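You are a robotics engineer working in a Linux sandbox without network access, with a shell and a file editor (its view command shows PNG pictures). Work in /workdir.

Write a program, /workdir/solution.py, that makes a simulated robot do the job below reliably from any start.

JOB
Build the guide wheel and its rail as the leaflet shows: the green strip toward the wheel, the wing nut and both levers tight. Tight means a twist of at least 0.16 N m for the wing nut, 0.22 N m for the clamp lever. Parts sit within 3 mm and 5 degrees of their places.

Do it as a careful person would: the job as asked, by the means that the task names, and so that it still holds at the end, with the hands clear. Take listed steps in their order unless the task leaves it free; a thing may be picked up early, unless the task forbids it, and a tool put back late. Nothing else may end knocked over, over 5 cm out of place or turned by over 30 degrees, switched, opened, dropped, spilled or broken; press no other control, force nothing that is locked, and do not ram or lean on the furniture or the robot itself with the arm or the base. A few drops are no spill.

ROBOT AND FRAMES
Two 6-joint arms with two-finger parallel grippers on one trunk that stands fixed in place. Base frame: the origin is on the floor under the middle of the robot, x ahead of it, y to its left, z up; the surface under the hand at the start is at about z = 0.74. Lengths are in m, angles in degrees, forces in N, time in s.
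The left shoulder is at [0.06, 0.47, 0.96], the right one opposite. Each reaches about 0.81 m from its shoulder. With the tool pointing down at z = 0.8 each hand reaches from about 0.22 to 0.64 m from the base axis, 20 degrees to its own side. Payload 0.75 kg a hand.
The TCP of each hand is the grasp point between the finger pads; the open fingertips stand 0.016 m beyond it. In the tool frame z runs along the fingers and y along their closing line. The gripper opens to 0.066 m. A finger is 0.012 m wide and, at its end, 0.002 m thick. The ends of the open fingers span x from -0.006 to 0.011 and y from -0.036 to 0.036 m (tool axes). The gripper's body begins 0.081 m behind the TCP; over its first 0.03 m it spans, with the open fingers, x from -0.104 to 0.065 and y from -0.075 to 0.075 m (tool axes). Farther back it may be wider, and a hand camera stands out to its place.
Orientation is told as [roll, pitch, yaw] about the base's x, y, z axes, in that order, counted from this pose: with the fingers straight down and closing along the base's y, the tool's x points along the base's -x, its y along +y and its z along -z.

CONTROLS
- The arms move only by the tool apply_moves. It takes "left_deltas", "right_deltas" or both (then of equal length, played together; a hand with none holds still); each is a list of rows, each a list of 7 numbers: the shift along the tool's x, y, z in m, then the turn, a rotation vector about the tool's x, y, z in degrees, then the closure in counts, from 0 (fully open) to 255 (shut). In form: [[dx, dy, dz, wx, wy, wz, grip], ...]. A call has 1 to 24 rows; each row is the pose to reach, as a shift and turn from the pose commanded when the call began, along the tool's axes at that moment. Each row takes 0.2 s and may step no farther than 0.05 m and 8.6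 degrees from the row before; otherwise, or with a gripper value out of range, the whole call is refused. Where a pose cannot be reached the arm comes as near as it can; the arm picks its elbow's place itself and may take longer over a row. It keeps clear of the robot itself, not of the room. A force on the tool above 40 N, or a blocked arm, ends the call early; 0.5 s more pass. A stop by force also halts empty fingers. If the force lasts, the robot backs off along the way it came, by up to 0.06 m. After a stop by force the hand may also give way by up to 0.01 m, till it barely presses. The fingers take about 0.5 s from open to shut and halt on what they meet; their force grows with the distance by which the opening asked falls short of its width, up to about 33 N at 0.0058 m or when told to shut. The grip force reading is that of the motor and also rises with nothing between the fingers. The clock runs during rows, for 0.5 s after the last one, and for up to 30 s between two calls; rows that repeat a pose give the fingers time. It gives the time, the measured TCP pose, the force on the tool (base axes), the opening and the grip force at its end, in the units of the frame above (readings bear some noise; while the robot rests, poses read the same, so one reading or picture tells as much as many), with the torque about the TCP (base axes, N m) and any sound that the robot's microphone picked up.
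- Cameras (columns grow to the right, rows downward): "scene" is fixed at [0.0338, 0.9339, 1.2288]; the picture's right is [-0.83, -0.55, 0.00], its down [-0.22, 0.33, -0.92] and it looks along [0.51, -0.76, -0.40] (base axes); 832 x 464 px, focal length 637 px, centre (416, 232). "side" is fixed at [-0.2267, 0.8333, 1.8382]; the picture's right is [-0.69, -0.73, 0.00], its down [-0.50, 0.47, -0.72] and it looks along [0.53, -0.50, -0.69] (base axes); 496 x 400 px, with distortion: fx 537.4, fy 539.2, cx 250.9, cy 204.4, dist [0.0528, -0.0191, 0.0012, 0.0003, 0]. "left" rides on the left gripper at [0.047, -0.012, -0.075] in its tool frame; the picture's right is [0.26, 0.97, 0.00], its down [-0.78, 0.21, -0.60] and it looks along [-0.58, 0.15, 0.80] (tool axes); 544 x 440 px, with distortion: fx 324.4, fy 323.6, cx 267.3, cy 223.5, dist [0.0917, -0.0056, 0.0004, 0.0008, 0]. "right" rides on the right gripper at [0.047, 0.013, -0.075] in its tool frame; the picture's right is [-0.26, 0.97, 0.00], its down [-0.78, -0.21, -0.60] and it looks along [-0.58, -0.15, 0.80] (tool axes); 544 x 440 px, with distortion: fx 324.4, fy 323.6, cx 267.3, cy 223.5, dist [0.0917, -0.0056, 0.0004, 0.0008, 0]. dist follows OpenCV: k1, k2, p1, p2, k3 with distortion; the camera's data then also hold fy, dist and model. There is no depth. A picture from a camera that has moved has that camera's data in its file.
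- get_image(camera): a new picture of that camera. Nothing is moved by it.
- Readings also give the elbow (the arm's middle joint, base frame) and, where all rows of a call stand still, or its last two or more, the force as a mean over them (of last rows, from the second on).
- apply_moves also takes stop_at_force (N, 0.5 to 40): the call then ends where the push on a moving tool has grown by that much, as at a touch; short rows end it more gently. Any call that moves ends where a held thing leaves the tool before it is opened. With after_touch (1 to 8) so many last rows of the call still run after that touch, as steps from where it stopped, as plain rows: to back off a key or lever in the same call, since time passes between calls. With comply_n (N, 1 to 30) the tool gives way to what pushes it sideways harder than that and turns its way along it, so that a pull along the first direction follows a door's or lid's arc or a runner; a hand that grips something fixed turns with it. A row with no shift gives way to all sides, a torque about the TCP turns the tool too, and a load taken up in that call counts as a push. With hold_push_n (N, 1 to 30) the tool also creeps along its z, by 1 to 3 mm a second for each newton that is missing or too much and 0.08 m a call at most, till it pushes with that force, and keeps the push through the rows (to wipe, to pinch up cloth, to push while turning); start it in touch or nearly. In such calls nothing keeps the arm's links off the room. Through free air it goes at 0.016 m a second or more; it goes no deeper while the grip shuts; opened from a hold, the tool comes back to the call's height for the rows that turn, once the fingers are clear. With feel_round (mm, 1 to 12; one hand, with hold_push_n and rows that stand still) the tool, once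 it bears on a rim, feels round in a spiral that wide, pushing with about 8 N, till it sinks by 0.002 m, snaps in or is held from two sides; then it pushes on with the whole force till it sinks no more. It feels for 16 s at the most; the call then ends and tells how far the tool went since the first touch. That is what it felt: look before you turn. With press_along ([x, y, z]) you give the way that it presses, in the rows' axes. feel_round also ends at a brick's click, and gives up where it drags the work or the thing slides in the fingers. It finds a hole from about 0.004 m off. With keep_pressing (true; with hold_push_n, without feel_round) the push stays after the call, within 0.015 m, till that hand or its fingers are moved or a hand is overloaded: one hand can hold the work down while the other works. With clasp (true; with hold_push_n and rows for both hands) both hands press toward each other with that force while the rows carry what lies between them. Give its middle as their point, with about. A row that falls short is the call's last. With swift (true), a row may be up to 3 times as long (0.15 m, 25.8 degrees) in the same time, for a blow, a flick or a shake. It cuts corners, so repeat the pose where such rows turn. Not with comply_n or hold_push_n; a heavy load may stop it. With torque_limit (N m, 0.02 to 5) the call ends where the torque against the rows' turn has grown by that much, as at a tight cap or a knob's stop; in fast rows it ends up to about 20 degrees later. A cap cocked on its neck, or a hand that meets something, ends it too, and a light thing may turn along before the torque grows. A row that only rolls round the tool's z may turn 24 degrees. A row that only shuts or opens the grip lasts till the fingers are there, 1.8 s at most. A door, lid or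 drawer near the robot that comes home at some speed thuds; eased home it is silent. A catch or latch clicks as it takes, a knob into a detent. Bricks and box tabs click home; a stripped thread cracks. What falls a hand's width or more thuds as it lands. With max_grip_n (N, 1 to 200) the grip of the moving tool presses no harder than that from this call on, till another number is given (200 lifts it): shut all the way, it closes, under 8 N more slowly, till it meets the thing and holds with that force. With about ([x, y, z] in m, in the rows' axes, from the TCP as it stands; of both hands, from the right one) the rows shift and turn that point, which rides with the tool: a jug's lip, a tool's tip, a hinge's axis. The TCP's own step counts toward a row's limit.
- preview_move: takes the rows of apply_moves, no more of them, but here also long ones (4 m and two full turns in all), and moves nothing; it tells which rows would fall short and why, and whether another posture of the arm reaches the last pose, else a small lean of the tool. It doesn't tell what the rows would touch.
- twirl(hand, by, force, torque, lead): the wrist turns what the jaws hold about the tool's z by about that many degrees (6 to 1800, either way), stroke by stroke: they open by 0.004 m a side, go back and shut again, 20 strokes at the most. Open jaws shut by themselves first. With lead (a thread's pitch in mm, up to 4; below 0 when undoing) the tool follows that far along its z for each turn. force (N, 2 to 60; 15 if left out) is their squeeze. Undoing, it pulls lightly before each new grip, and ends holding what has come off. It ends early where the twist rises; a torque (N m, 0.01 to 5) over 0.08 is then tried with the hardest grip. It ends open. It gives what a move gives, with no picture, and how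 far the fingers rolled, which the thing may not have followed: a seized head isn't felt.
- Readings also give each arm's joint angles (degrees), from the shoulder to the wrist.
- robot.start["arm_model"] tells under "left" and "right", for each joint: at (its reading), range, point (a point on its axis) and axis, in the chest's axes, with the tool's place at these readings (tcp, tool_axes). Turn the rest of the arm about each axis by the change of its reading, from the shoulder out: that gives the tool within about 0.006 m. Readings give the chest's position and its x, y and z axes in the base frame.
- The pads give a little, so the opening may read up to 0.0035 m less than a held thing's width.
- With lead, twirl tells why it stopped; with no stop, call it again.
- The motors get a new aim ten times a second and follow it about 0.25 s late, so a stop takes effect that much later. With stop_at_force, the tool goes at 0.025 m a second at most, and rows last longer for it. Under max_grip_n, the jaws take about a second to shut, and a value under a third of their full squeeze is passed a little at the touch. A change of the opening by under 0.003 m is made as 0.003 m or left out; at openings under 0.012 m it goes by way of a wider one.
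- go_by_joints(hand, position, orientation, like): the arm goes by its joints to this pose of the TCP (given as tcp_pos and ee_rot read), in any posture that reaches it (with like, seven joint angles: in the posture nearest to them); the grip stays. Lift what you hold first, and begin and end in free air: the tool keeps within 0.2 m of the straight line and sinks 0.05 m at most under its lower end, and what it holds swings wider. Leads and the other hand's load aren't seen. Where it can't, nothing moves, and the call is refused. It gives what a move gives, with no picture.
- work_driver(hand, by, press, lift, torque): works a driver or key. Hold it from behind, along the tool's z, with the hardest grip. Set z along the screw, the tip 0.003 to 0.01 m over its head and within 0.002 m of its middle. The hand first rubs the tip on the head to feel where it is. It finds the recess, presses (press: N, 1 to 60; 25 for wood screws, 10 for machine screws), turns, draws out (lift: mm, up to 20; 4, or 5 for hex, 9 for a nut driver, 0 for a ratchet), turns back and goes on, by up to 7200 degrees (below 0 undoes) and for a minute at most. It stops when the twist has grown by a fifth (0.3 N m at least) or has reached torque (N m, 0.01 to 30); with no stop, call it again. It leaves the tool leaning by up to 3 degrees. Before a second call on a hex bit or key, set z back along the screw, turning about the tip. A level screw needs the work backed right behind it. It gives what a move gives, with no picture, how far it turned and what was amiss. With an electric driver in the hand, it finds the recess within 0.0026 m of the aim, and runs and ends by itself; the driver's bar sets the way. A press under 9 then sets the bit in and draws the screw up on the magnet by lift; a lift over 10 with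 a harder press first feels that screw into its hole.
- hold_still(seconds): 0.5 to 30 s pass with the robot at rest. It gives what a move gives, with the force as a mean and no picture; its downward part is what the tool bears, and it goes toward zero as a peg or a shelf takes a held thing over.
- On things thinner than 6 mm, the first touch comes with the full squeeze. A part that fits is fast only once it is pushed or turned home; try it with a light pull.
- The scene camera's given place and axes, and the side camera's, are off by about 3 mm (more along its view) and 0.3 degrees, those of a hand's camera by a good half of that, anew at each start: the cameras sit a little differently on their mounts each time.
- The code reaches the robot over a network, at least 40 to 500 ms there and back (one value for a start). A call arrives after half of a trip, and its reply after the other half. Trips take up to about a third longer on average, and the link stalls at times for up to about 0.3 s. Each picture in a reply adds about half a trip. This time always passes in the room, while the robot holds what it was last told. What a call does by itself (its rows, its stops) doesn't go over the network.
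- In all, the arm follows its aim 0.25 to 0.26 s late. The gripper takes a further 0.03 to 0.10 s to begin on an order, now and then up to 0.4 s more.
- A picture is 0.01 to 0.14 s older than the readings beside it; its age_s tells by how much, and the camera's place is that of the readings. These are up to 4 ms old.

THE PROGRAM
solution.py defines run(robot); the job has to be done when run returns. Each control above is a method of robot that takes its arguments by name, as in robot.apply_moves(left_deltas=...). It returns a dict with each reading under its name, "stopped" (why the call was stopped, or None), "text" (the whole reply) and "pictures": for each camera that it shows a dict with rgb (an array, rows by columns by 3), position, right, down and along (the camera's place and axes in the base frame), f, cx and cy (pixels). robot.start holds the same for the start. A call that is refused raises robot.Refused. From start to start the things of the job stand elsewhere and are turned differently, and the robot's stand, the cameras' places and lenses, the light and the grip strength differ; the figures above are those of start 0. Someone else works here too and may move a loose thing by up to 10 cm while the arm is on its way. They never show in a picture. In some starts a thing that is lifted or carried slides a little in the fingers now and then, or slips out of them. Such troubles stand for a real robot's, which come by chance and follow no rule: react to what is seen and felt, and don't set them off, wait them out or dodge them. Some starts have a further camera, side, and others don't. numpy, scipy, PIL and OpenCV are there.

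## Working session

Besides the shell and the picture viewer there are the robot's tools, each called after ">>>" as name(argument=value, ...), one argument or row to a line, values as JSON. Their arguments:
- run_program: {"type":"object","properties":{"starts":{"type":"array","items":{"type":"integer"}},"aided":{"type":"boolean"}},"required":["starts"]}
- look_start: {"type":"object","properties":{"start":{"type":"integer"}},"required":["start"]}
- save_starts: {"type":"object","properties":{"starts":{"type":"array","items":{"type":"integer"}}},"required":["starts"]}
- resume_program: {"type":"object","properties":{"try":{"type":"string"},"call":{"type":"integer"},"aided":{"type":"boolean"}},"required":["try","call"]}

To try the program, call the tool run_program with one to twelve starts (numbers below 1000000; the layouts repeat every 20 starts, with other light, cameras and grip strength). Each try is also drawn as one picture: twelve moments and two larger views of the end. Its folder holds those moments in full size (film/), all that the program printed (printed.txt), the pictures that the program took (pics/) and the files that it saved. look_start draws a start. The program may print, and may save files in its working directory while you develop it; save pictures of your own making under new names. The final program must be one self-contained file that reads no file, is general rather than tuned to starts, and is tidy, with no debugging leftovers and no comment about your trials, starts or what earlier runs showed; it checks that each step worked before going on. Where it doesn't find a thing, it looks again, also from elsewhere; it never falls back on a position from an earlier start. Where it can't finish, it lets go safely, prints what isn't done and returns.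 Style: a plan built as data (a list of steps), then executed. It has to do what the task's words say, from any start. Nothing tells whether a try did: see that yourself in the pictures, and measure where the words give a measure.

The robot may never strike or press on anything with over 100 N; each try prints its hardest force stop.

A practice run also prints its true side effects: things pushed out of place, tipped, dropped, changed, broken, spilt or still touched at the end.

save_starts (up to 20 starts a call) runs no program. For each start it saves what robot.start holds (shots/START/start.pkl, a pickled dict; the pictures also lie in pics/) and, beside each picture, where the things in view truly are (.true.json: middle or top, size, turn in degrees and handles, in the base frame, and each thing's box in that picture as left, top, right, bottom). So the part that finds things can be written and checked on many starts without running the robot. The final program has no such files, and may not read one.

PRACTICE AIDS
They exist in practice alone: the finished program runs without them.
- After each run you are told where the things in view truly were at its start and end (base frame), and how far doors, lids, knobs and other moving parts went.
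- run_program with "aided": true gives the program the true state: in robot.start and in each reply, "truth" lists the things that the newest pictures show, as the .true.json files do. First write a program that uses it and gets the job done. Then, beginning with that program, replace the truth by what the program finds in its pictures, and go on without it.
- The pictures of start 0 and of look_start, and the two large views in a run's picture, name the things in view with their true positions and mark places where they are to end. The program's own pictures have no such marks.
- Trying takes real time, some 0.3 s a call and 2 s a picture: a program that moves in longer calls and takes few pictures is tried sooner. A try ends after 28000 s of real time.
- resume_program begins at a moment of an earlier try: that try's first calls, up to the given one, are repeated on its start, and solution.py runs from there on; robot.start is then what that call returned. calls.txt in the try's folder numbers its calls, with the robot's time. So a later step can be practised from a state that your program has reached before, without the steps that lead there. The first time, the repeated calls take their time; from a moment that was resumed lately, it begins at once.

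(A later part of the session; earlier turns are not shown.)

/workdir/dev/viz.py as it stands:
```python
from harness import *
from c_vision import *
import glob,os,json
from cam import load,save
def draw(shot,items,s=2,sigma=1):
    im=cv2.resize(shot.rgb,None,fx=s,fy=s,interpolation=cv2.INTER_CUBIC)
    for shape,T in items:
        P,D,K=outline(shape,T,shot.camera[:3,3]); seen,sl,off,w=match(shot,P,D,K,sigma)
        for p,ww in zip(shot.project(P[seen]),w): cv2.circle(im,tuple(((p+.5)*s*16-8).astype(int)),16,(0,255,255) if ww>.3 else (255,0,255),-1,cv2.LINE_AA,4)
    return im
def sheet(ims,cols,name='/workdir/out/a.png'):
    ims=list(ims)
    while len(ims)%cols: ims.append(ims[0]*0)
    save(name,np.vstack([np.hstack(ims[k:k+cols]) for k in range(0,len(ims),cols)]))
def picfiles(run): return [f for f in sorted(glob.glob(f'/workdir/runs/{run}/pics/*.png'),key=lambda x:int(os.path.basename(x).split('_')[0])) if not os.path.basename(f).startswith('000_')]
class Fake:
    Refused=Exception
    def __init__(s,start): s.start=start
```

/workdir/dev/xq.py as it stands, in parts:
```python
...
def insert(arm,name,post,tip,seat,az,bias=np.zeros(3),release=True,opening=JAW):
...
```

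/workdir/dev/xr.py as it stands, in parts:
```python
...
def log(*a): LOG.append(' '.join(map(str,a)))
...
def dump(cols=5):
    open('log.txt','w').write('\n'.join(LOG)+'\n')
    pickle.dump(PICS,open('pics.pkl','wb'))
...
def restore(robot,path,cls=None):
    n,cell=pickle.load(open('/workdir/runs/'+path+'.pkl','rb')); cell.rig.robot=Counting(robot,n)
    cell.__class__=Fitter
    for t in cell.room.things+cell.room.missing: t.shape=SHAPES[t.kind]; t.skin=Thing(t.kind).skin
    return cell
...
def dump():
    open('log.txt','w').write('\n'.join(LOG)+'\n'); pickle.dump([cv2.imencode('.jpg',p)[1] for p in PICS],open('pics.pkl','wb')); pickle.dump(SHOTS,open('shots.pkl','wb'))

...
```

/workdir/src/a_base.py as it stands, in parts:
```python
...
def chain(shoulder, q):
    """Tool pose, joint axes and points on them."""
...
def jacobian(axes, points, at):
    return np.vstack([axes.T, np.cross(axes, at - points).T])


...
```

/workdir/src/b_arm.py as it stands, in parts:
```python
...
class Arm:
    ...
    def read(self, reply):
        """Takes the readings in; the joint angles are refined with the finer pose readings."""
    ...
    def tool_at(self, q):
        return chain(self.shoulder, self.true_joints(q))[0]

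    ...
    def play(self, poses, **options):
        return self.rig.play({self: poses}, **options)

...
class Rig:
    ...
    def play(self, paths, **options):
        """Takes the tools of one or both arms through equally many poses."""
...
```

```bash
cd /workdir; cat src/j_handling.py src/k_rail.py
```

```text
from i_survey import *  # DEV


# ---------------------------------------------------------------- taking, laying and threading parts

STRIDE = 12 * MM
PRESS = 8 * MM
HOME = 2.5 * MM
MIDDLE = np.zeros(3)
# The strip in front of the plate, which both hands reach.
FRONT = [Prism(rectangle(-200, -70, -260, 260), 0, 1)]
TRIES = np.array([[0, 0, 0], [0, 0, 0], [1, 1, 0], [-1, -1, 0], [1, -1, 0], [-1, 1, 0], [0, 0, 0]]) * 1.3 * MM
SLIDES = [pose(PAD + UP * out * MM, ry(swing * DEG)) @ pose(-PAD) for out in (0, 5) for swing in (0, -9, 9, -18, 18)]


class Handler(Surveyor):
    """Takes parts up, lays them down and threads them on posts."""

    def check_lying(self, arm, thing):
        """Makes sure of a loose part's pose from close by."""
        doubt = spread(4 if thing.kind == "lever" else [0.3, 0.3, 5], [4, 4, 1.5])
        fit = self.fit(self.look(arm), thing, thing.pose, doubt, 10)
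        if fit.score < 0.3:
            raise Trouble(f"the {thing.kind} is not where it was")
        thing.pose = fit.pose

    def check_hold(self, arm):
        """Makes sure of how a part sits in the fingers, in which it may have slid."""
        shot, axes = self.look(arm), np.kron(np.eye(2), arm.tool[:3, :3])
        if not arm.holding:
            raise Trouble(f"the {arm.thing.kind} has slipped out")
        doubt = axes @ spread([1, 3, 1], [2, 0.7, 2]) @ axes.T
        fits = [self.fit(shot, arm.thing, arm.tool @ slide @ arm.held, doubt, 6) for slide in SLIDES]
        fit = max(fits, key=lambda fit: fit.support * (1.12 if fit is fits[0] else 1))
        self.note_fit("hold", shot, arm.thing, arm.tool @ arm.held, fit, fits)  # DEV
        arm.held = inv(arm.tool) @ fit.pose

    def check_post(self, arm, thing, place, heights):
        """Looks for a part on its post near some heights over its seat, and returns the height that it is at."""
        shot = self.look(arm)
        turns = np.arange(0, {"nut": 180, "lever": 360}.get(thing.kind, 1), 30) * DEG
        guesses = [pose(self.room.over(place.post, place.seat + height), rz(yaw_of(thing.pose) + turn))
                   for height in heights for turn in turns]
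        fits = [self.fit(shot, thing, guess, spread([0.3, 0.3, 20], [1, 1, 3]), 8) for guess in guesses]
        fit = max(fits, key=lambda fit: fit.support)
        self.note_fit("post", shot, thing, guesses[0], fit, fits)  # DEV
        if fit.score < 0.25:
            raise Trouble(f"the {thing.kind} is not seen on its post")
        height = fit.pose[2, 3] - self.room.plate[2, 3]
        thing.pose = pose(self.room.over(place.post, height), rz(yaw_of(fit.pose)))
        return height - place.seat

    def come_to(self, arm, thing, grasp):
        """Sets the open fingers round a part."""
        self.check_lying(arm, thing)
        arm.grasp = grasp
        arm.jaws(grasp.opening)
        arm.creep(approach(thing.pose @ grasp.hold)[1], PAD, 15 * MM)
        self.check_lying(arm, thing)
        tool = thing.pose @ grasp.hold
        arm.creep(raised(tool, 7 * MM), PAD)
        if not arm.settle(tool, PAD, 2.5 * MM):
            raise Trouble(f"the fingers do not get round the {thing.kind}")

    def shut(self, arm, thing):
        arm.jaws(0)
        if not -4.5 * MM < arm.opening - arm.grasp.width < 3.5 * MM:
            raise Trouble(f"the fingers do not hold the {thing.kind} as they should")
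        arm.thing, arm.held = thing, inv(arm.tool) @ thing.pose
        arm.held[1, 3] -= put(arm.held @ arm.grasp.hold, PAD)[1]

    def lift(self, arm):
        """Lifts a held part straight up, off any post that it is on."""
        to_tips = put(self.room.plate, list(POSTS.values())) - put(arm.tool @ arm.held, MIDDLE)
        arm.slide(raised(arm.tool, max([30 * MM, *(z + HOVER for x, y, z in to_tips if np.hypot(x, y) < 0.01)])), 8 * MM)

    def take(self, thing, move):
        arm, grasp = move.arm, move.grasp
        for T in [thing.pose] if move.goal is None else [move.goal, thing.pose]:
            self.glance(arm, put(T @ inv(thing.pose), thing.middle))
        self.in_work, self.room.fresh = thing, False
        self.call_up(arm, approach(thing.pose @ grasp.hold)[0])
        self.come_to(arm, thing, grasp)
        self.shut(arm, thing)
        arm.load = WEIGHTS.get(thing.kind, 0)
        self.lift(arm)
        self.check_hold(arm)

    def release(self, arm):
        """Eases off, lets go and backs away."""
        arm.load, tool = 0, arm.tool
        arm.go(arm.q)
        if arm.holding:
            arm.thing.pose = tool @ arm.held
        arm.jaws(let_go(arm.grasp))
        arm.thing = arm.grasp = None
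        for T in approach(tool)[1::-1]:
            arm.go(arm.joints_for(T))
        arm.jaws(JAW)

    def lay(self, arm, goal):
        thing = arm.thing
        self.travel(arm, raised(goal, 30 * MM) @ arm.grasp.hold)
        self.check_hold(arm)
        tool = goal @ inv(arm.held)
        if follow(arm, approach(tool)) == np.inf:
            tool = goal @ arm.grasp.hold
        lowest = min(put(tool @ arm.held, thing.skin)[:, 2].min(), put(tool, FINGER_SKIN)[:, 2].min() - 2 * MM)
        tool = raised(tool, self.room.plate[2, 3] - lowest)
        arm.creep(raised(tool, 8 * MM), PAD, 8 * MM)
        arm.slide(raised(tool, -1 * MM), 3 * MM)
        self.release(arm)
        thing.pose = moved(goal, (thing.middle - put(goal @ inv(thing.pose), thing.middle)) * [1, 1, 0])
        self.check_lying(arm, thing)

    def shift(self, thing, move):
        self.take(thing, move)
        self.lay(move.arm, move.goal)

    def in_front(self, T, thing):
        return Solids([(FRONT, self.room.plate)]).gap(put(T, thing.skin)) < 0.01

    def lay_aside(self, thing, onward=None):
        """Moves a part to a side of the bench, if it can be so that it goes on easily from there."""
        planner = Planner(self.room, self.arms, thing)
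        spots = [T for T in planner.spots()
                 if not self.in_front(T, thing) and np.linalg.norm(T[:3, 3] - thing.pose[:3, 3]) > 0.1]
        move = onward and planner.staging(spots, onward)[1] or planner.staging(spots)[1]
        if not move:
            raise Trouble(f"the {thing.kind} cannot be laid aside")
        self.shift(thing, move)

    def make_room(self, things, plan):
        """Lays aside a neighbour without which there would be a plan for one of the things."""
        for thing, other in itertools.product(things, self.room.loose()):
            near = self.in_front(other.pose, other) or np.linalg.norm(other.middle - thing.middle) < 0.25
            if other is not thing and near and plan(Planner(self.room, self.arms, thing, [other])):
                return self.lay_aside(other)
        raise Trouble(f"there is no way to move the {things[0].kind}")

    def fetch(self, place):
        """Takes a part up so that it can go on its post, laying it down on the way where need be."""
        for _ in range(4):
            if not (things := self.room.loose(place.kind)):
                raise Trouble(f"no {place.kind} is found")
            plans = [(*Planner(self.room, self.arms, thing).next_move(place), thing) for thing in things]
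            cost, move, thing = min(plans, key=lambda plan: plan[0])
            self.note_plan(place, cost, move)  # DEV
            if move is None:
                self.make_room(things, lambda planner: planner.next_move(place)[1])
            elif move.goal is None:
                self.take(thing, move)
                return move.arm
            else:
                self.shift(thing, move)
        raise Trouble(f"the {place.kind} cannot be taken so that it fits")

    def heights(self, holes, seated):
        """How far a held part is over its seated pose. holes tells for each hand the point that it answers for."""
        return {arm: (put(arm.tool @ arm.held, hole) - put(seated, hole))[2] for arm, hole in holes.items()}

    def bring(self, holes, goal, count=2):
        self.rig.play({arm: arm.line(goal @ inv(arm.held), count=count) for arm in holes})

    def check_holds(self, holes):
        for arm in holes:
            self.check_hold(arm)

    def sink(self, holes, seated, height, enough):
        """Lowers a held part toward a height, and feels round for the hole wherever it stays higher than enough."""
        self.bring(holes, raised(seated, height), 3)
        for arm in holes:
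            if self.heights(holes, seated)[arm] > enough:
                arm.feel_round()
        return max(self.heights(holes, seated).values()) <= enough

    def enter(self, holes, seated, tip):
        """Gets a part that is held over its posts onto their tips."""
        for aside in TRIES:
            self.check_holds(holes)
            for above in (14 * MM, 8 * MM, 3 * MM):
                goal = moved(seated, aside + UP * (tip + above))
                self.bring(holes, goal)
                for arm, hole in holes.items():
                    arm.allow_for(goal @ inv(arm.held), put(arm.held, hole))
            if self.sink(holes, moved(seated, aside), tip - PRESS, tip - 2.2 * MM):
                return
            self.bring(holes, raised(seated, tip + HOVER), 8)
        raise Trouble("a part does not go onto its post")

    def lower(self, holes, seated):
        """Takes a part down its posts to its seat."""
        setbacks = 0
        while (height := max(self.heights(holes, seated).values())) > HOME:
            setbacks += not self.sink(holes, seated, max(height - STRIDE, -5 * MM), max(height - 4 * MM, HOME))
            if setbacks > 2:
                raise Trouble("a part does not go down its post")

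    def offer(self, arm, place):
        """Carries a part over its post; returns its seated pose and the height of the post's tip over that."""
        seated = Planner(self.room, self.arms, arm.thing).fitting(arm, place, arm.grasp)[1]
        if seated is None:
            raise Trouble(f"the {place.kind} cannot be brought to its post")
        tip = POSTS[place.post][2] - place.seat
        self.travel(arm, raised(seated, tip + HOVER) @ arm.grasp.hold)
        return seated, tip

    def thread(self, place):
        """Puts a part on its post and sees that it sits on its seat."""
        arm = self.fetch(place)
        thing = arm.thing
        seated, tip = self.offer(arm, place)
        self.enter({arm: MIDDLE}, seated, tip)
        self.lower({arm: MIDDLE}, seated)
        self.release(arm)
        if abs(self.check_post(arm, thing, place, [0])) > HOME:
            raise Trouble(f"the {thing.kind} does not sit on its seat")
        thing.place = place
from j_handling import *  # DEV


# ---------------------------------------------------------------- the rail

RAIL_SEAT, LEVER_SEAT = 52 * MM, 68 * MM
RAIL_TIP = POSTS["left"][2] - RAIL_SEAT
ACROSS = rz(np.pi / 2)
RAIL_SEATED = pose([POSTS["left"][0], 0, RAIL_SEAT], ACROSS)
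RAIL_READY = pose([-0.135, 0, 0], ACROSS)


def end_grasp(arm, lean):
    """A pinch near the arm's own end of the rail, with the fingers leaning toward its middle."""
    hold = pose([arm.sign * 133 * MM, 4.3 * MM, 0]) @ pinch(13.5, 90 + 90 * arm.sign, lean)
    return Grasp(hold, 35 * MM, 56 * MM, ((lean - 25) / 15) ** 2, False)


def entry(roll):
    """The height over its seat that the rail gets down to while it is rolled."""
    return max(RAIL_TIP - 2.5 * MM - (9.2 * np.cos(roll) - 8.2) * MM / (np.sin(roll) + 1e-9), 0)


class RailFitter(Handler):
    """Lays the rail ready in front of the wheel, and lifts it onto the studs with both hands."""

    def clear_way(self):
        """Lays aside the loose levers that are in the rail's way, or that it would shut in."""
        plate = self.room.plate
        ahead = [(SHAPES["rail"], plate @ RAIL_SEATED),
                 *[(SHAPES["sleeve"], pose(self.room.over(side, 10 * MM))) for side in HANDS]]
        for lever in self.room.loose("lever"):
            now, later = (Planner(self.room, self.arms, lever, self.room.loose(), solids) for solids in ((), ahead))
            if self.in_front(lever.pose, lever) or later.takings().min() > now.takings().min() + 3:
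                place = Place("lever", self.nearest_arm(lever.middle).side, LEVER_SEAT)
                self.lay_aside(lever, lambda T: later.onward(T, place))

    def rail_way(self, lying, goal):
        """The rail's poses from where it lies, over the wheel, to above the studs."""
        over = [pose(put(self.room.plate, [x, 0, 0.165]), goal[:3, :3]) for x in (-0.06, 0.06)]
        corners = [raised(lying, 30 * MM), raised(lying, 0.14), *over, raised(goal, RAIL_TIP + HOVER)]
        return np.array([T for a, b in itertools.pairwise(corners) for T in between(a, b, 12 * MM)])

    def rail_plan(self, planner, lying):
        """Grasps and goal: where the studs are far off, the rail is rolled toward the robot as far as need be."""
        for roll in np.arange(0, 27, 1.5) * DEG:
            goal = self.room.plate @ RAIL_SEATED @ pose(R=rx(-roll))
            way = np.array([lying, *self.rail_way(lying, goal), raised(goal, entry(roll))])
            grasps = {arm: cheapest([(grasp.cost + follow(arm, way @ grasp.hold), grasp)
                                     for grasp in (end_grasp(arm, lean) for lean in range(20, 56, 5))],
                                    lambda grasp: planner.crowding(arm, approach(lying @ grasp.hold), grasp.opening,
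                                                                   planner.solids))[1]
                      for arm in self.arms.values()}
            if all(grasps.values()):
                return grasps, goal
        return None

    def rail_move(self, planner):
        """A move that lays the rail where both hands can take it, with the green strip toward the robot."""
        for y in (0, -0.03, 0.03, -0.06, 0.06):
            goal = moved(self.room.plate @ RAIL_READY, [0, y, 0])
            if planner.solids.gap(put(goal, planner.thing.skin)) > 0.01 and self.rail_plan(planner, goal):
                if move := planner.staging([goal])[1]:
                    return move
        return None

    def ready_rail(self, rail):
        """Gets the rail to lie ready, and returns the plan for going on with both hands."""
        for _ in range(4):
            planner = Planner(self.room, self.arms, rail)
            off = np.abs(twist_to(self.room.plate @ RAIL_READY, rail.pose))
            if off[:3].max() < 12 * DEG and off[3:].max() < 0.07 and (plan := self.rail_plan(planner, rail.pose)):
                return plan
            if move := self.rail_move(planner):
                self.shift(rail, move)
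            else:
                self.make_room([rail], self.rail_move)
        raise Trouble("the rail cannot be laid ready")

    def take_rail(self, rail, grasps):
        self.in_work, seen = rail, {}
        for arm, grasp in grasps.items():
            self.travel(arm, approach(rail.pose @ grasp.hold)[0])
        for arm, grasp in grasps.items():
            self.come_to(arm, rail, grasp)
            seen[arm] = rail.pose
        for arm in grasps:
            rail.pose = seen[arm]
            self.shut(arm, rail)
            arm.load = WEIGHTS["rail"] / 2
        self.rig.play({arm: between(arm.tool, raised(arm.tool, 30 * MM), 0, 4) for arm in grasps})
        for arm in grasps:
            self.check_hold(arm)

    def check_holds(self, holes):
        """Two hands on the rail have to agree on where it is lengthwise."""
        super().check_holds(holes)
        poses = {arm: arm.tool @ arm.held for arm in holes}
        middle = np.mean([T[:3, 3] for T in poses.values()], 0)
        for arm, T in poses.items():
            arm.held = arm.held @ pose([put(inv(T), middle)[0], 0, 0])

    def seat_rail(self, goal, seated):
        """Gets the rail onto both studs and down them; a hand that cannot follow it down lets go."""
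        holes = {arm: np.array([arm.sign * HOLE, 0, 0]) for arm in self.arms.values()}
        self.enter(holes, goal, RAIL_TIP)
        level = np.array([raised(seated, RAIL_TIP - PRESS), seated])
        for arm in self.arms.values():
            if follow(arm, level @ arm.grasp.hold) == np.inf:
                self.release(arm)
                del holes[arm]
        if holes:
            self.bring(holes, level[0], 4)
            self.lower(holes, seated)
        for arm in holes:
            self.release(arm)

    def check_rail(self, rail):
        """Sees that both ends of the rail lie on their sleeves."""
        seated = self.room.plate @ RAIL_SEATED
        for arm in self.arms.values():
            fit = self.fit(self.look(arm), rail, seated, spread([3, 1, 0.3], [1, 1, 3]), 8)
            hole = [arm.sign * HOLE, 0, 0]
            if fit.score < 0.45 or np.abs(put(fit.pose, hole) - put(seated, hole)).max() > 3.5 * MM:
                raise Trouble("the rail does not lie on its sleeves")
        rail.pose = seated

    def fit_rail(self, place):
        if not self.room.loose("rail"):
            raise Trouble("the rail is not found")
        rail, = self.room.loose("rail")
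        self.clear_way()
        grasps, goal = self.ready_rail(rail)
        self.take_rail(rail, grasps)
        self.rig.play({arm: self.rail_way(rail.pose, goal) @ inv(arm.held) for arm in grasps})
        self.seat_rail(goal, self.room.plate @ RAIL_SEATED)
        self.check_rail(rail)
        rail.place = place
```

```bash
cd /workdir; cat src/l_screws.py src/m_job.py dev/xr.py dev/lg; dev/lg 037_start3 | sed -n '120,200p'
```

```text
from k_rail import *  # DEV


# ---------------------------------------------------------------- the wing nut and the levers

PITCH = 1.25 * MM
FORK_OPENING = 33 * MM
FORK_START, FORK_END = -70 * DEG, 160 * DEG
NUT_RUBS, NUT_TIGHT = 0.2, 0.8
HANDLE_HEIGHT = 38.5 * MM
CRANK_STEP = 20 * DEG
LEVER_RUBS, LEVER_TIGHT = 0.28, 0.65
Crank = namedtuple("Crank", "radius lean depth")
CRANKS = [(((46 - radius) / 10) ** 2 + (lean / 30) ** 2 + (10 - depth) / 3, Crank(radius * MM, lean * DEG, depth * MM))
          for radius in range(31, 50, 3) for lean in range(15, 61, 3) for depth in range(10, -6, -3)]


def fingertip(crank):
    """The point between the shut fingers that is kept level with a lever's handle."""
    return np.array([3.5 * MM, 0, 15.9 * MM - crank.depth])


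class ScrewFitter(RailFitter):
    """Starts the nut and the levers on their threads, runs them down and tightens them."""

    def start_thread(self, place):
        """Sets a part on its post, turns it a little, and lets go once a light pull does not lift it."""
        arm = self.fetch(place)
        thing, holes = arm.thing, {arm: MIDDLE}
        seated, tip = self.offer(arm, place)
        turned = seated @ pose(R=rz(-SWING))
        for _ in range(3):
            self.enter(holes, seated, tip)
            arm.play(between(raised(seated, tip - PRESS), raised(turned, tip - PRESS), 0, 8) @ inv(arm.held))
            height = self.heights(holes, seated)[arm]
            self.bring(holes, raised(turned, height + 10 * MM), 4)
            if self.heights(holes, seated)[arm] < height + 3 * MM:
                self.release(arm)
                self.check_post(arm, thing, place, [height])
                thing.place = place
                return
            self.bring(holes, raised(turned, tip + HOVER), 4)
            arm.play(between(raised(turned, tip + HOVER), raised(seated, tip + HOVER), 0, 8) @ inv(arm.held))
        raise Trouble(f"the {thing.kind} does not take its thread")

    def check_screw(self, arm, thing):
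        """Sees how far a part on its thread is turned, and returns its height over its seat."""
        height = thing.pose[2, 3] - self.room.over(thing.place.post, thing.place.seat)[2]
        return self.check_post(arm, thing, thing.place, [height])

    def turn_nut(self, place):
        """Turns the wing nut by half turns, with the half open fingers as a fork on its wings."""
        nut = self.room.at(place)
        arm = self.nearest_arm(nut.pose[:3, 3])
        azimuth = bearing(arm, nut.pose[:3, 3])

        def fork(lean):
            return backed(pose(nut.pose[:3, 3] + UP * 6 * MM, leaning(azimuth, lean)), 16 * MM)

        lean = min(np.arange(10, 36, 2) * DEG, key=lambda lean: follow(arm, [fork(lean)]) + (lean / (10 * DEG)) ** 2)
        self.call_up(arm, backed(fork(lean), 30 * MM))
        self.check_screw(arm, nut)
        arm.creep(backed(fork(lean), 8 * MM), PAD)
        for _ in range(24):
            arm.settle(fork(lean), PAD, 2 * MM)
            left = self.check_screw(arm, nut)
            rest = arm.aim[5]
            arm.roll(FORK_START + (azimuth - yaw_of(nut.pose) - FORK_START) % np.pi)
            arm.jaws(FORK_OPENING)
            twist = 0
            while arm.aim[5] - rest < FORK_END - DEG and twist < NUT_TIGHT:
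                step = 3 * DEG if twist > NUT_RUBS else np.pi if left > 2.5 * MM else 15 * DEG
                arm.roll(min(step, rest + FORK_END - arm.aim[5]))
                twist = -arm.torque @ arm.tool[:3, 2]
            arm.roll(-15 * DEG)
            arm.jaws(JAW)
            arm.roll(rest - arm.aim[5])
            if twist >= NUT_TIGHT:
                break
        arm.slide(backed(fork(lean), 30 * MM))
        if twist < NUT_TIGHT or abs(self.check_screw(arm, nut)) > HOME:
            raise Trouble("the wing nut does not get tight on its seat")

    def crank_pose(self, arm, lever, crank, angle):
        point = lever.pose[:3, 3] + rz(angle) @ [crank.radius, 0, HANDLE_HEIGHT]
        return pose(point, leaning(bearing(arm, lever.pose[:3, 3]), crank.lean)) @ pose(-fingertip(crank))

    def best_crank(self, arm, lever, angle):
        """How the shut fingers best stand beside a lever, at an angle round it."""
        planner = Planner(self.room, self.arms, lever)
        solids = Solids([*planner.others, (lever.shape[:2], raised(lever.pose, 2 * MM))])
        tools = [self.crank_pose(arm, lever, crank, angle) for _, crank in CRANKS]
        costs = follow(arm, [tools]) + [cost for cost, _ in CRANKS]
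        i = cheapest(zip(costs, range(len(tools))), lambda i: planner.crowding(arm, [tools[i]], 0, solids) / 2)[1]
        if i is None:
            raise Trouble("the fingers cannot get round a lever")
        return CRANKS[i][1]

    def crank_round(self, arm, lever):
        """Pushes a lever's handle clockwise with the shut fingers, for a turn or two; tells whether it got tight."""
        angle = yaw_of(lever.pose) + 2.5 * CRANK_STEP
        cranks = [self.best_crank(arm, lever, angle - i * CRANK_STEP) for i in range(18)]
        start = self.crank_pose(arm, lever, cranks[0], angle)
        self.travel(arm, raised(start, 30 * MM))
        arm.jaws(0)
        for above in (20 * MM, 8 * MM, 0):
            arm.creep(raised(start, above), fingertip(cranks[0]))
        gone, twist = 0, 0
        while gone < 2.1 * 2 * np.pi and twist < LEVER_TIGHT:
            gone += CRANK_STEP / 4 if twist > LEVER_RUBS else CRANK_STEP
            index, part = divmod(gone / CRANK_STEP + 1e-6, 1)
            crank = Crank(*np.array([cranks[int(index + i) % 18] for i in (0, 1)]).T @ [1 - part, part])
            arm.slide(raised(self.crank_pose(arm, lever, crank, angle - gone), -PITCH * gone / (2 * np.pi)), 8 * MM)
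            outward = (put(arm.tool, fingertip(crank)) - lever.pose[:3, 3]) * [1, 1, 0]
            twist = arm.push(fingertip(crank), np.cross(unit(outward), UP)) * np.linalg.norm(outward)
            if twist > LEVER_RUBS:
                arm.trim = arm.trim - 0.5 * unit(outward) * max(np.linalg.norm(outward) - crank.radius - 2 * MM, 0)
            self.note(arm, lever, crank, angle - gone, outward, twist)  # DEV
        arm.slide(self.crank_pose(arm, lever, crank, np.arctan2(outward[1], outward[0]) + CRANK_STEP / 2), 8 * MM)
        arm.slide(raised(arm.tool, 30 * MM), 10 * MM)
        arm.jaws(JAW)
        return twist >= LEVER_TIGHT

    def turn_lever(self, place):
        lever, arm, tight = self.room.at(place), self.arms[place.post], False
        for _ in range(8):
            self.face(arm, lever.pose[:3, 3] + UP * 25 * MM, 0.17, 15, lowest=0)
            if abs(self.check_screw(arm, lever)) < HOME and tight:
                return
            tight = self.crank_round(arm, lever)
        raise Trouble("a lever does not get tight on its seat")
from l_screws import *  # DEV


# ---------------------------------------------------------------- the job

ATTEMPTS = 6


class Fitter(ScrewFitter):
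    """Does the steps of the job, and gets things back in order when one goes wrong."""

    def put_down(self, arm):
        """Lays a held part on a free spot."""
        self.lift(arm)
        planner = Planner(self.room, self.arms, arm.thing)
        ways = [(approach(T @ arm.grasp.hold), T) for T in planner.spots()]
        way = cheapest([(follow(arm, way[0]), way) for way in ways],
                       lambda way: planner.crowding(arm, way[0], let_go(arm.grasp), planner.solids))[1]
        if way is None:
            raise Trouble(f"there is no room to put the {arm.thing.kind} down")
        self.lay(arm, way[1])

    def free_hands(self):
        """Puts down what is held, and gets the open hands away from the work."""
        for arm in self.arms.values():
            if arm.holding:
                self.put_down(arm)
            elif arm.grasp:
                self.release(arm)
            elif arm.closure:
                arm.slide(backed(arm.tool, 30 * MM), 10 * MM)
                arm.jaws(JAW)

    def recover(self):
        self.free_hands()
        if self.in_work and not self.in_work.place:
            self.relocate(self.in_work)
        elif self.room.missing and self.room.things:
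            self.survey()

    def attempt(self, step):
        """Tries a step till it has worked, and tells whether it has."""
        for tried in range(ATTEMPTS):
            try:
                if tried:
                    self.recover()
                step.action(self, *step.places)
                return True
            except Trouble as trouble:
                print(f"{step.title}: {trouble}")
                self.note_trouble(step, trouble)  # DEV
        return False

    def stand_clear(self):
        self.free_hands()
        for arm in self.arms.values():
            self.park(arm)


Step = namedtuple("Step", "title action places", defaults=[()])
WHEEL = [Place(kind, "axle", seat * MM)
         for kind, seat in (("bush", 24), ("disc", 38), ("tyre", 41.3), ("hub", 57), ("bearing", 88), ("spacer", 104))]
NUT = Place("nut", "axle", 117 * MM)
PLAN = [
    Step("calibrate the arms on the base plate", Fitter.calibrate),
    Step("find the parts", Fitter.survey),
    *[Step(f"put the {place.kind} on the axle", Fitter.thread, [place]) for place in WHEEL],
    Step("start the wing nut on the axle", Fitter.start_thread, [NUT]),
    Step("tighten the wing nut", Fitter.turn_nut, [NUT]),
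    Step("make way for the rail", Fitter.clear_way),
    *[Step(f"put a sleeve on the {side} stud", Fitter.thread, [Place("sleeve", side, 10 * MM)]) for side in HANDS],
    Step("put the rail on the studs", Fitter.fit_rail, [Place("rail", "left", RAIL_SEAT)]),
    *[Step(f"{verb} the {side} lever", action, [Place("lever", side, LEVER_SEAT)])
      for side in HANDS for verb, action in (("start", Fitter.start_thread), ("tighten", Fitter.turn_lever))],
    Step("take the hands away", Fitter.stand_clear),
]


def run(robot):
    fitter = Fitter(robot)
    for number, step in enumerate(PLAN):
        if not fitter.attempt(step):
            fitter.attempt(PLAN[-1])
            print("Not done:", "; ".join(step.title for step in PLAN[number:-1]))
            return
    print("The guide wheel and its rail are built.")
"dev wrapper round the real classes"
from harness import *
import importlib,glob,os,json
TOP=sorted(os.path.basename(f)[:-3] for f in glob.glob('/workdir/src/?_*.py'))[-1]
M=importlib.import_module(TOP); globals().update({k:v for k,v in vars(M).items() if not k.startswith('__')})
from viz import draw,sheet,save
from xp import Counting,truth,layout,viewpoint,VIEWS
from xq import tguess
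PICS=[]; LOG=[]; JOINTS=[0]
def log(*a): LOG.append(' '.join(map(str,a)))
def rep(arm,tag,goal=None):
    r=arm.rig.robot.last; h=arm.side; T=arm.tool; goal=arm.tool_at(arm.aim) if goal is None else goal
    log('%-10s'%tag,h[0],'n%d t%.0f'%(arm.rig.robot.n,r['clock']),'tcp',(T[:3,3]*1e3).round(1),'err',(twist_to(goal,T)[3:]*1e3).round(1),(twist_to(goal,T)[:3]/DEG).round(1),'F',r[h+'_force'],'T',r[h+'_torque'],'w',r[h+'_grip_width'],r['stopped'] or '',*[l for l in r['text'].split('\n') if 'sound' in l or 'heard' in l])
_move=Rig.move
def move(self,arms,control,**k):
    who=sys._getframe(1); names=[]
    while who and len(names)<6: names.append(who.f_code.co_name); who=who.f_back
    tag=next((n for n in names if n not in('play','slide','send','creep','go','bring')),'')
    try: return _move(self,arms,control,**k)
    finally:
        for a in arms:
            if control=='go_by_joints': log('go        ',a.side[0],'n%d'%self.robot.n,(a.q/DEG).round(),'like',np.round(k['like']),np.round(k['position'],3),self.robot.last['stopped'] or '')
            else:
                rep(a,tag)
                if JOINTS[0]: LOG[-1]+=' dq %s way %s trim %s'%((a.q-a.aim)/DEG,''.join('+' if w>0 else '-' for w in a.way),(a.trim*1e3).round(1))
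                if a.thing: LOG[-1]+=' part %s'%((a.tool@a.held)[:3,3]*1e3-[0,0,740]).round(1)
Rig.move=move
def note_fit(self,who,shot,thing,guess,fit,fits=()):
    tw=twist_to(guess,fit.pose); im=draw(shot,[(thing.shape,fit.pose)],1)
    cv2.putText(im,'%d %s %s %.2f/%d'%(len(PICS),who,thing.kind,fit.score,fit.count),(4,16),0,.6,(255,255,0),2); PICS.append(im)
    log('   see',len(PICS)-1,'s%d'%(len(SHOTS)-1),who,thing.kind,'%.2f/%d'%(fit.score,fit.count),(tw[:3]/DEG).round(1),(tw[3:]*1e3).round(1),'sd',(np.sqrt(np.diag(fit.covariance))[3:]*1e3).round(2),'at',(fit.pose[:3,3]*1e3).round(1),'yaw %.0f'%(yaw_of(fit.pose)/DEG),
        *(['#%d of'%fits.index(fit),np.round([f.support for f in fits]).astype(int)] if len(fits)>1 and fit is not fits[0] else []))
Cell.note_fit=note_fit
_fit=Surveyor.fit
def fit_(self,shot,thing,guess,*a,**k):
    f=_fit(self,shot,thing,guess,*a,**k); who=sys._getframe(1).f_code.co_name
    if who.startswith('check_') and who not in('check_hold','check_post'): note_fit(self,who[6:],shot,thing,guess,f)
    return f
Surveyor.fit=fit_
Cell.note_find=lambda self,thing,m,s,T: log('   find',thing.kind,'%.2f*%.2f'%(m,s),(T[:3,3]*1e3).round(),'yaw %.0f'%(yaw_of(T)/DEG))
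def note_glance(self,shots,strange):
    log('   glance s%d'%(len(SHOTS)-1),len(shots),'%.2f'%cv2.blur(strange,(5,5)).max())
Cell.note_glance=note_glance
Cell.note_plan=lambda self,p,c,m: log('PLAN',p.kind,p.post,'%.1f'%c,m and (m.arm.side,m.grasp.family,round(m.grasp.width*1e3),m.goal is not None and (m.goal[:3,3]*1e3).round()))
def note_trouble(self,step,t):
    import traceback
    log('TROUBLE n%d'%self.rig.robot.n,step.title,t,'<',*['%s:%d'%(f.name,f.lineno) for f in traceback.extract_tb(t.__traceback__)[::-1][:5]])
Cell.note_trouble=note_trouble
def dump(cols=5):
    open('log.txt','w').write('\n'.join(LOG)+'\n')
    pickle.dump(PICS,open('pics.pkl','wb'))
def checkpoint(cell,name):
    rig=cell.rig; r=rig.robot; rig.call('hold_still',seconds=.5); rig.robot=None
    pickle.dump((r.n,cell),open(name+'.pkl','wb')); rig.robot=r; log('checkpoint',name,r.n)
def restore(robot,path,cls=None):
    n,cell=pickle.load(open('/workdir/runs/'+path+'.pkl','rb')); cell.rig.robot=Counting(robot,n)
    cell.__class__=Fitter
    for t in cell.room.things+cell.room.missing: t.shape=SHAPES[t.kind]; t.skin=Thing(t.kind).skin
    return cell
def cheat(cell):
    for k,ts in truth(layout()).items():
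        for t in ts:
            if k in SHAPES: cell.room.things.append(Thing(k,tguess(cell.calibration,t)))
SHOTS=[]
_look=Cell.look
def look(self,arm):
    sh=_look(self,arm); who=[sys._getframe(i).f_code.co_name for i in (1,2,3,4)]
    SHOTS.append(dict(n=self.rig.robot.n,who=who,side=arm.side,q=arm.q.copy(),opening=arm.opening,camera=sh.camera,tool=arm.tool,lens=(sh.focal,sh.centre,sh.lens),png=cv2.imencode('.png',sh.rgb)[1],
        thing=arm.thing and arm.thing.kind,work=self.in_work and self.in_work.kind,leaflet=self.room.leaflet,held=None if arm.held is None else arm.held.copy(),plate=self.room.plate.copy(),things=[(t.kind,t.pose.copy(),bool(t.place)) for t in self.room.things]))
    return sh
Cell.look=look
def unshot(d):
    f,c,l=d['lens']; sh=Shot(dict(rgb=cv2.imdecode(d['png'],1),f=f[0],fy=f[1],cx=c[0],cy=c[1],dist=l),d['camera']); sh.hide_fingers(d['tool'],d['opening']); sh.d=d; return sh
def shots_of(run): return pickle.load(open('/workdir/runs/'+run+'/shots.pkl','rb'))
_dump=dump
def dump():
    open('log.txt','w').write('\n'.join(LOG)+'\n'); pickle.dump([cv2.imencode('.jpg',p)[1] for p in PICS],open('pics.pkl','wb')); pickle.dump(SHOTS,open('shots.pkl','wb'))

_feel=Arm.feel_round
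def feel(self):
    b=self.tool@self.held; _call=self.rig.call; out=[]
    def call(c,**k):
        r=_call(c,**k)
        if 'feel_round' in k: out.append((r['stopped'],((self.tool@self.held)[:3,3]-b[:3,3])*1e3))
        return r
    self.rig.call=call
    try: _feel(self)
    finally: del self.rig.call
    log('FEEL',self.side,out[0][1].round(1),(out[0][0] or '')[30:90],'then',((self.tool@self.held)[:3,3]-b[:3,3])*1e3)
Arm.feel_round=feel

def note(self,arm,lever,crank,angle,outward,twist):
    LOG.pop(); az=bearing(arm,lever.pose[:3,3]); tip=put(arm.tool,fingertip(crank))
    log('crank n%d aim %4.0f at %4.0f r %.0f/%.0f lean %.0f d %.0f z %.1f twist %.2f'%(arm.rig.robot.n,wrap(angle-az)/DEG,wrap(np.arctan2(outward[1],outward[0])-az)/DEG,np.linalg.norm(outward)*1e3,crank.radius*1e3,crank.lean/DEG,crank.depth*1e3,(tip[2]-lever.pose[2,3]-HANDLE_HEIGHT)*1e3,twist),arm.force)
Fitter.note=note
_cp=Calibration.check_plate
def cp(self,arm,shot,others=()):
    f=_cp(self,arm,shot,others); log('   plate',arm.side,'%.2f/%d'%(f.score,f.count),(self.plate[:3,3]*1e3).round(1),'%.2f'%(yaw_of(self.plate)/DEG)); return f
Calibration.check_plate=cp

def job(robot,resume=None,last=99):
    "whole plan with a checkpoint after each step; resume='RUN/sNN' goes on after that step"
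    import traceback
    try:
        cell=restore(robot,resume) if resume else Fitter(Counting(robot)); t0=time.time()
        for i,step in enumerate(PLAN):
            if resume and i<=int(resume[-2:]) or i>last: continue
            log('STEP',i,step.title)
            if not cell.attempt(step): cell.attempt(PLAN[-1]); print('NOT DONE from',i,step.title); break
            checkpoint(cell,'s%02d'%i)
        else: print('done')
    except Exception: print(traceback.format_exc()[-900:]); log(traceback.format_exc())
    finally: dump()
#!/bin/bash
# compact log view: lg RUN [sed range]
sed 's/ T \[[^]]*\]//; s/  */ /g; s/\[ /[/g; s/ \]/]/g' /workdir/runs/$1/log.txt | sed -n "${2:-1,\$}p" | cut -c1-200
FEEL right [-1.2 -1.6 -9.4] it sank and bears again, or is held from two sides; the com then [-1.33 -1.7 -9.35]
sink r n169 t220 tcp [479.9 -61.7 850.4] err [0.3 -0.2 2.3] [0.3 0.1 -0.] F [-0.6, -0.6, 7.3] w 0.0305 part [480.2 -60.8 90.8]
sink r n170 t221 tcp [479.5 -61.6 840.4] err [-0.1 -0.1 2.] [0.3 0. 0.1] F [0.6, 0.3, 5.8] w 0.0305 part [479.8 -60.7 80.8]
sink r n171 t222 tcp [479.7 -61.7 830.5] err [0.1 -0.2 2.1] [0.3 0.1 0.1] F [-0.2, 0.5, 6.2] w 0.0305 part [480. -60.8 70.9]
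sink r n172 t224 tcp [479.8 -61.7 819.4] err [0.2 -0.1 0.9] [0.2 0.1 -0.2] F [-0.2, -0.3, 6.5] w 0.0305 part [480.1 -60.8 59.8]
sink r n173 t225 tcp [479.8 -61.8 808.8] err [0.3 -0.2 1.4] [0.2 0.1 -0.3] F [0.3, -0.1, 6.1] w 0.0305 part [480.1 -60.9 49.2]
sink r n174 t226 tcp [479.7 -61.9 797.9] err [0.1 -0.3 1.2] [0.2 0.1 -0.2] F [1.2, 1.5, 5.3] w 0.0305 part [480. -61. 38.3]
sink r n175 t227 tcp [479.7 -62. 787.4] err [0.2 -0.4 1.5] [0.2 0.1 -0.2] F [-1.4, -0.1, 4.9] w 0.0305 part [480. -61.1 27.8]
sink r n176 t229 tcp [479.9 -61.7 782.6] err [0.4 -0.2 4.9] [0.3 0.1 -0.2] F [-7.3, -5.9, 11.9] w 0.0305 part [480.2 -60.8 23.]
go r n177 [40. 44. -7. 24. 26. -34.] like [40. 42. 0. 83. 24. 26. -34.] [0.49 -0.06 0.8] 
jaws r n178 t231 tcp [479.4 -61.9 782.8] err [-0.4 -0.2 0.1] [-0. 0.2 0.2] F [-4.6, -3.6, -1.3] w 0.0443 part [479.7 -61. 23.1]
go r n179 [40. 42. -7. 23. 28. -33.] like [41. 40. 0. 83. 23. 28. -33.] [0.48 -0.06 0.82] 
go r n180 [39. 32. 1. 22. 30. -33.] like [39. 30. 0. 91. 22. 30. -33.] [0.47 -0.09 0.87] 
jaws r n181 t234 tcp [463.8 -89.3 846.6] err [-1. -1.2 -1.8] [-0.1 0.3 0.] F [9.8, 7.7, -5.4] w 0.0659 
 see 4 s42 post bush 0.72/75 [-0. 0.1 -2.5] [0.1 -0.2 -1.] sd [0.26 0.34 0.48] at [480. -61. 762.1] yaw -53
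checkpoint s02 184
STEP 3 put the disc on the axle
PLAN disc axle 0.6 ('left', (38, 30, 0, None), 30, False)
go r n185 [4. -21. 33. 1. 79. 7.] like [4. -22. 0. 123. 1. 79. 7.] [0.3 -0.45 1.] 
go l n186 [-12. -4. 15. -3. 89. -1.] like [12. -4. 0. 104. 2. 89. 0.] [0.35 0.4 1.01] 
 glance s43 1 0.00
go l n189 [-21. 8. 18. 11. 79. -69.] like [21. 8. 0. 108. -11. 79. 69.] [0.37 0.39 0.93] 
go l n190 [-31. 20. 21. 25. 68. -137.] like [31. 20. 0. 111. -25. 68. 137.] [0.38 0.37 0.85] 
 see 5 s44 lying disc 0.87/133 [-0.3 -0. 0.6] [-0.4 0. -1.] sd [0.1 0.24 0.19] at [387.2 395.7 738.] yaw 0
jaws l n193 t248 tcp [388.1 365.7 848.8] err [0.4 0.4 -0.8] [0. -0.1 -0.1] F [1.9, -2.0, 3.8] w 0.0559 
come_to l n194 t250 tcp [386.6 396.1 796.7] err [-0.8 0.5 0.] [-0.2 0.1 -0.1] F [3.2, -3.0, 4.4] w 0.0559 
 see 6 s45 lying disc 0.76/124 [-0.2 0. 0.7] [-0.3 0.1 0.2] sd [0.07 0.21 0.11] at [386.9 395.8 738.2] yaw 1
come_to l n197 t253 tcp [387.1 395.3 789.1] err [0. -0.5 -0.8] [-0. -0.1 -0.2] F [-4.5, 0.6, 4.4] w 0.0559 
settle l n198 t254 tcp [387.4 396. 782.9] err [0.4 0.2 0.] [-0. -0. -0.3] F [-5.5, 1.5, 4.7] w 0.0559 
jaws l n199 t255 tcp [387.8 395.8 782.4] err [0.8 -0. -0.5] [0.1 0.1 -0.2] F [-10.0, 4.1, 4.4] w 0.0316 
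lift l n200 t257 tcp [386.9 397. 811.7] err [-0.9 1.2 -0.7] [0.2 0.1 0.1] F [0.0, 0.0, -13.6] w 0.0316 part [386.7 397.3 27.5]
 see 7 s46 hold disc 0.60/105 [-0.3 -0. 0.1] [-0.3 0.1 -0.3] sd [0.08 0.32 0.11] at [386.9 397.1 767.7] yaw 1
go l n203 [-27. 16. 26. 27. 60. -138.] like [27. 14. 0. 115. -28. 60. 138.] [0.4 0.39 0.86] 
go l n204 [-39. 31. -15. 13. 62. -71.] like [39. 30. 0. 73. -13. 62. 70.] [0.51 0.16 0.94] 
go l n205 [-51. 45. -56. -1. 63. -3.] like [51. 45. 0. 32. 2. 63. 3.] [0.48 -0.06 1.05] 
go l n206 [-51. 53. -57. -2. 64. -3.] like [51. 51. 0. 32. 2. 63. 3.] [0.49 -0.06 0.97] 
 see 8 s47 hold disc 0.51/104 [-0.1 -0.5 -0.1] [-0.6 0.9 0.3] sd [0.22 0.25 0.13] at [480. -61.5 899.] yaw -140
enter l n209 t271 tcp [480.3 -62.8 930.7] err [0.2 -1.5 5.4] [-0.5 -0.5 -0.1] F [-13.3, 15.8, -6.2] w 0.0316 part [480.4 -62.6 146.5]
enter l n210 t273 tcp [478.1 -60.6 911.7] err [0. 0. 0.] [0. 0. 0.] F [-14.0, 17.7, -6.7] w 0.0316 stopped in row 2 (left hand): the force on the tool passed its limit at 40 N (the readings are from a
TROUBLE n210 put the disc on the axle a move was stopped: stopped in row 2 (left hand): the force on the tool passed its limit at 40 N (the readings are from after the stop); the commanded pose is now
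lift l n211 t274 tcp [477.7 -58.9 924.] err [-0.4 1.7 -17.7] [1.2 0.9 0.1] F [-17.9, 22.4, -7.7] w 0.0316 part [476.3 -57.1 139.8]
go l n212 [-51. 55. -60. -2. 67. -2.] like [51. 44. 0. 28. 2. 66. 2.] [0.47 -0.05 1.08] stopped (left hand): the force on the tool passed its limit at 40 N (the readings are from after the stop); the 
TROUBLE n212 put the disc on the axle a move was stopped: stopped (left hand): the force on the tool passed its limit at 40 N (the readings are from after the stop); the commanded pose is now the meas
TROUBLE n212 put the disc on the axle the left arm cannot reach a pose < joints_for:87 commands:113 play:214 play:129 slide:132
TROUBLE n212 put the disc on the axle the left arm cannot reach a pose < joints_for:87 commands:113 play:214 play:129 slide:132
TROUBLE n212 put the disc on the axle the left arm cannot reach a pose < joints_for:87 commands:113 play:214 play:129 slide:132
TROUBLE n212 put the disc on the axle the left arm cannot reach a pose < joints_for:87 commands:113 play:214 play:129 slide:132
TROUBLE n212 take the hands away the left arm cannot reach a pose < joints_for:87 commands:113 play:214 play:129 slide:132
TROUBLE n212 take the hands away the left arm cannot reach a pose < joints_for:87 commands:113 play:214 play:129 slide:132
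TROUBLE n212 take the hands away the left arm cannot reach a pose < joints_for:87 commands:113 play:214 play:129 slide:132
TROUBLE n212 take the hands away the left arm cannot reach a pose < joints_for:87 commands:113 play:214 play:129 slide:132
TROUBLE n212 take the hands away the left arm cannot reach a pose < joints_for:87 commands:113 play:214 play:129 slide:132
TROUBLE n212 take the hands away the left arm cannot reach a pose < joints_for:87 commands:113 play:214 play:129 slide:132
```

```bash
cd /workdir; ls runs/037_start3 runs/037_start3/film; sed -n '205,216p' runs/037_start3/calls.txt | cut -c1-400; grep -n "n209\|n210\|n211\|n212" runs/037_start3/log.txt | head -5 | cut -c1-700; cat runs/037_start3/printed.txt | head -5
```

```text
runs/037_start3:
calls.txt
film
film.png
log.txt
pics
pics.pkl
printed.txt
s00.pkl
s01.pkl
s02.pkl
shots.pkl
solution.py

runs/037_start3/film:
00_0s.png
01_18s.png
02_36s.png
03_54s.png
04_71s.png
05_90s.png
06_107s.png
07_129s.png
08_151s.png
09_204s.png
10_240s.png
11_276s.png
205 265.3 s go_by_joints
206 266.3 s go_by_joints
207 267.4 s hold_still
208 267.6 s get_image
209 271.4 s apply_moves
210 273.0 s apply_moves
211 274.5 s apply_moves
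212 276.1 s go_by_joints
157:enter      l n209 t271 tcp [480.3 -62.8 930.7] err [ 0.2 -1.5  5.4] [-0.5 -0.5 -0.1] F [-13.3, 15.8, -6.2] T [-0.23, -0.16, 0.07] w 0.0316  part [480.4 -62.6 146.5]
158:enter      l n210 t273 tcp [478.1 -60.6 911.7] err [0. 0. 0.] [0. 0. 0.] F [-14.0, 17.7, -6.7] T [-0.27, 0.0, -0.02] w 0.0316 stopped in row 2 (left hand): the force on the tool passed its limit at 40 N (the readings are from after the stop); the commanded pose is now the measured one part [477.5 -59.7 127.5]
159:TROUBLE n210 put the disc on the axle a move was stopped: stopped in row 2 (left hand): the force on the tool passed its limit at 40 N (the readings are from after the stop); the commanded pose is now the measured one < move:209 move:19 play:217 bring:163 enter:183
160:lift       l n211 t274 tcp [477.7 -58.9 924. ] err [ -0.4   1.7 -17.7] [1.2 0.9 0.1] F [-17.9, 22.4, -7.7] T [-0.3, -0.16, -0.01] w 0.0316  part [476.3 -57.1 139.8]
161:go         l n212 [-51.  55. -60.  -2.  67.  -2.] like [51. 44.  0. 28.  2. 66.  2.] [ 0.47 -0.05  1.08] stopped (left hand): the force on the tool passed its limit at 40 N (the readings are from after the stop); the commanded pose is now the measured one
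put the disc on the axle: a move was stopped: stopped in row 2 (left hand): the force on the tool passed its limit at 40 N (the readings are from after the stop); the commanded pose is now the measured one
put the disc on the axle: a move was stopped: stopped (left hand): the force on the tool passed its limit at 40 N (the readings are from after the stop); the commanded pose is now the measured one
put the disc on the axle: the left arm cannot reach a pose
put the disc on the axle: the left arm cannot reach a pose
put the disc on the axle: the left arm cannot reach a pose
```

View /workdir/runs/037_start3/film/11_276s.png

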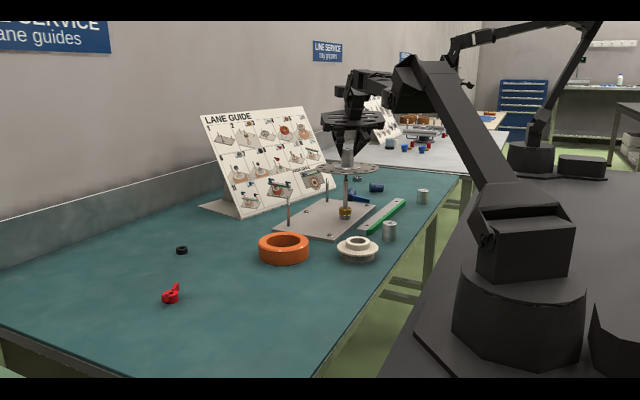

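```bash
cd /workdir; cat dev/harness.py; sed -n 1,40p dev/xp.py | cut -c1-200
cat > solution.py <<'E'
import sys; sys.path.insert(0,'/workdir/dev')
from xr import *
def run(robot):
    try:
        cell=restore(robot,'037_start3/s02'); cell.rig.robot.n=204
        for a in cell.arms.values(): a.read(robot.start); a.aim=a.q.copy()
        arm=cell.arms['left']; arm.closure=255; arm.load=5
        def show(tag):
            T,axes,points=chain(arm.shoulder,arm.q); J=jacobian(axes,points,T[:3,3]); tau=J.T@np.r_[arm.torque,arm.force]
            log(tag,(arm.q/DEG).round(1),'F',arm.force,'%.0f'%np.linalg.norm(arm.force),'tau',tau.round(2),'dq',((arm.q-arm.aim)/DEG).round(2),(cell.rig.robot.last['stopped'] or '')[:30])
        for e in (-30,-45,-52,-57,-61,-65):
            q=np.array([-30,10-e*0.62,e,0,60,0])*DEG
            try: arm.go(q)
            except Trouble: pass
            show('go')
            for d in ((1,0),(0,1),(-1,0),(0,-1),(1,1),(-1,-1),(1,-1),(-1,1),(1,-1)):
                g=arm.aim+np.array([0,d[0],d[1]*1.5,0,0,0])*DEG*1.5
                try: arm.play([arm.tool_at(x) for x in np.linspace(arm.aim,g,3)[1:]])
                except Trouble as t: log('T',str(t)[:40])
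                show(str(d))
    finally: dump()
E
```

```text
import sys,pickle,time
sys.path.insert(0,'/workdir/src'); sys.path.insert(0,'/workdir/dev')
import numpy as np
np.set_printoptions(precision=2,suppress=True,linewidth=200)
"experiment helpers"
from harness import *
from d_calibration import *
import json,os
def snap(arm):
    arm.rig.call('hold_still',seconds=0.5)
    p=arm.rig.call('get_image',camera=arm.side)['pictures'][arm.side]
    sh=Shot(p,arm.camera_at(arm.q)[0]); sh.hide_fingers(arm.tool,arm.opening); sh.picture=p; sh.tool=arm.tool; sh.q=arm.q.copy(); sh.side=arm.side; sh.opening=arm.opening
    return sh
def bearing_of(arm,p): d=p[:2]-arm.shoulder[:2]; return np.arctan2(d[1],d[0])
def viewpoint(arm,target,az,lean,roll,dist,ray=(-.36,0,.93)):
    R=leaning(bearing_of(arm,target)+az*DEG,lean*DEG)@rz(roll*DEG)
    return pose(target-R@(arm.mount[:3,3]*[1,0,1]+dist*unit(ray)),R)
def goto(arm,T):
    arm.go(arm.joints_for(T,arm.q))
def park(arm): goto(arm,pose([.3,arm.sign*.45,1.0],TOOL_DOWN))
VIEWS=[(0,10,0,.38),(55,25,0,.34),(-55,25,0,.34),(0,30,70,.33),(0,30,-70,.33),(0,40,0,.34),(30,35,-30,.3),(-30,35,30,.3)]
def calibrate(rig):
    st=rig.robot.start; cal=Calibration(rig.arms,plate_guess(Shot(st['pictures']['scene']))[1]); o=[]
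    for h,arm in rig.arms.items(): cal.check_fingers(arm,st['pictures'][h])
    park(rig.arms['right'])
    for h,arm in rig.arms.items():
        for v in VIEWS:
            T=viewpoint(arm,put(cal.plate,[.05,0,0]),*v); T=raised(T,max(0,.935-T[2,3]))
            for k in range(8):
                if arm.solutions(T): break
                T=moved(T,-.02*unit((T[:3,3]-arm.shoulder)*[1,1,0]))
            else: o.append('skip'); continue
            goto(arm,T); f=cal.check_plate(arm,snap(arm)); o.append('%.2f/%d'%(f.score,f.count))
        park(arm)
    print(*o); print(cal.plate[:3,3]*1e3,yaw_of(cal.plate)/DEG)
    return cal
class Counting:
    def __init__(s,robot,n=0): s.__dict__.update(r=robot,n=n,start=robot.start,Refused=robot.Refused,last=None)
    def __getattr__(s,name):
        def f(**k):
            s.n+=1; r=getattr(s.r,name)(**k)
            if 'left_tcp_pos' in r: s.last=r
            return r
        return f
```

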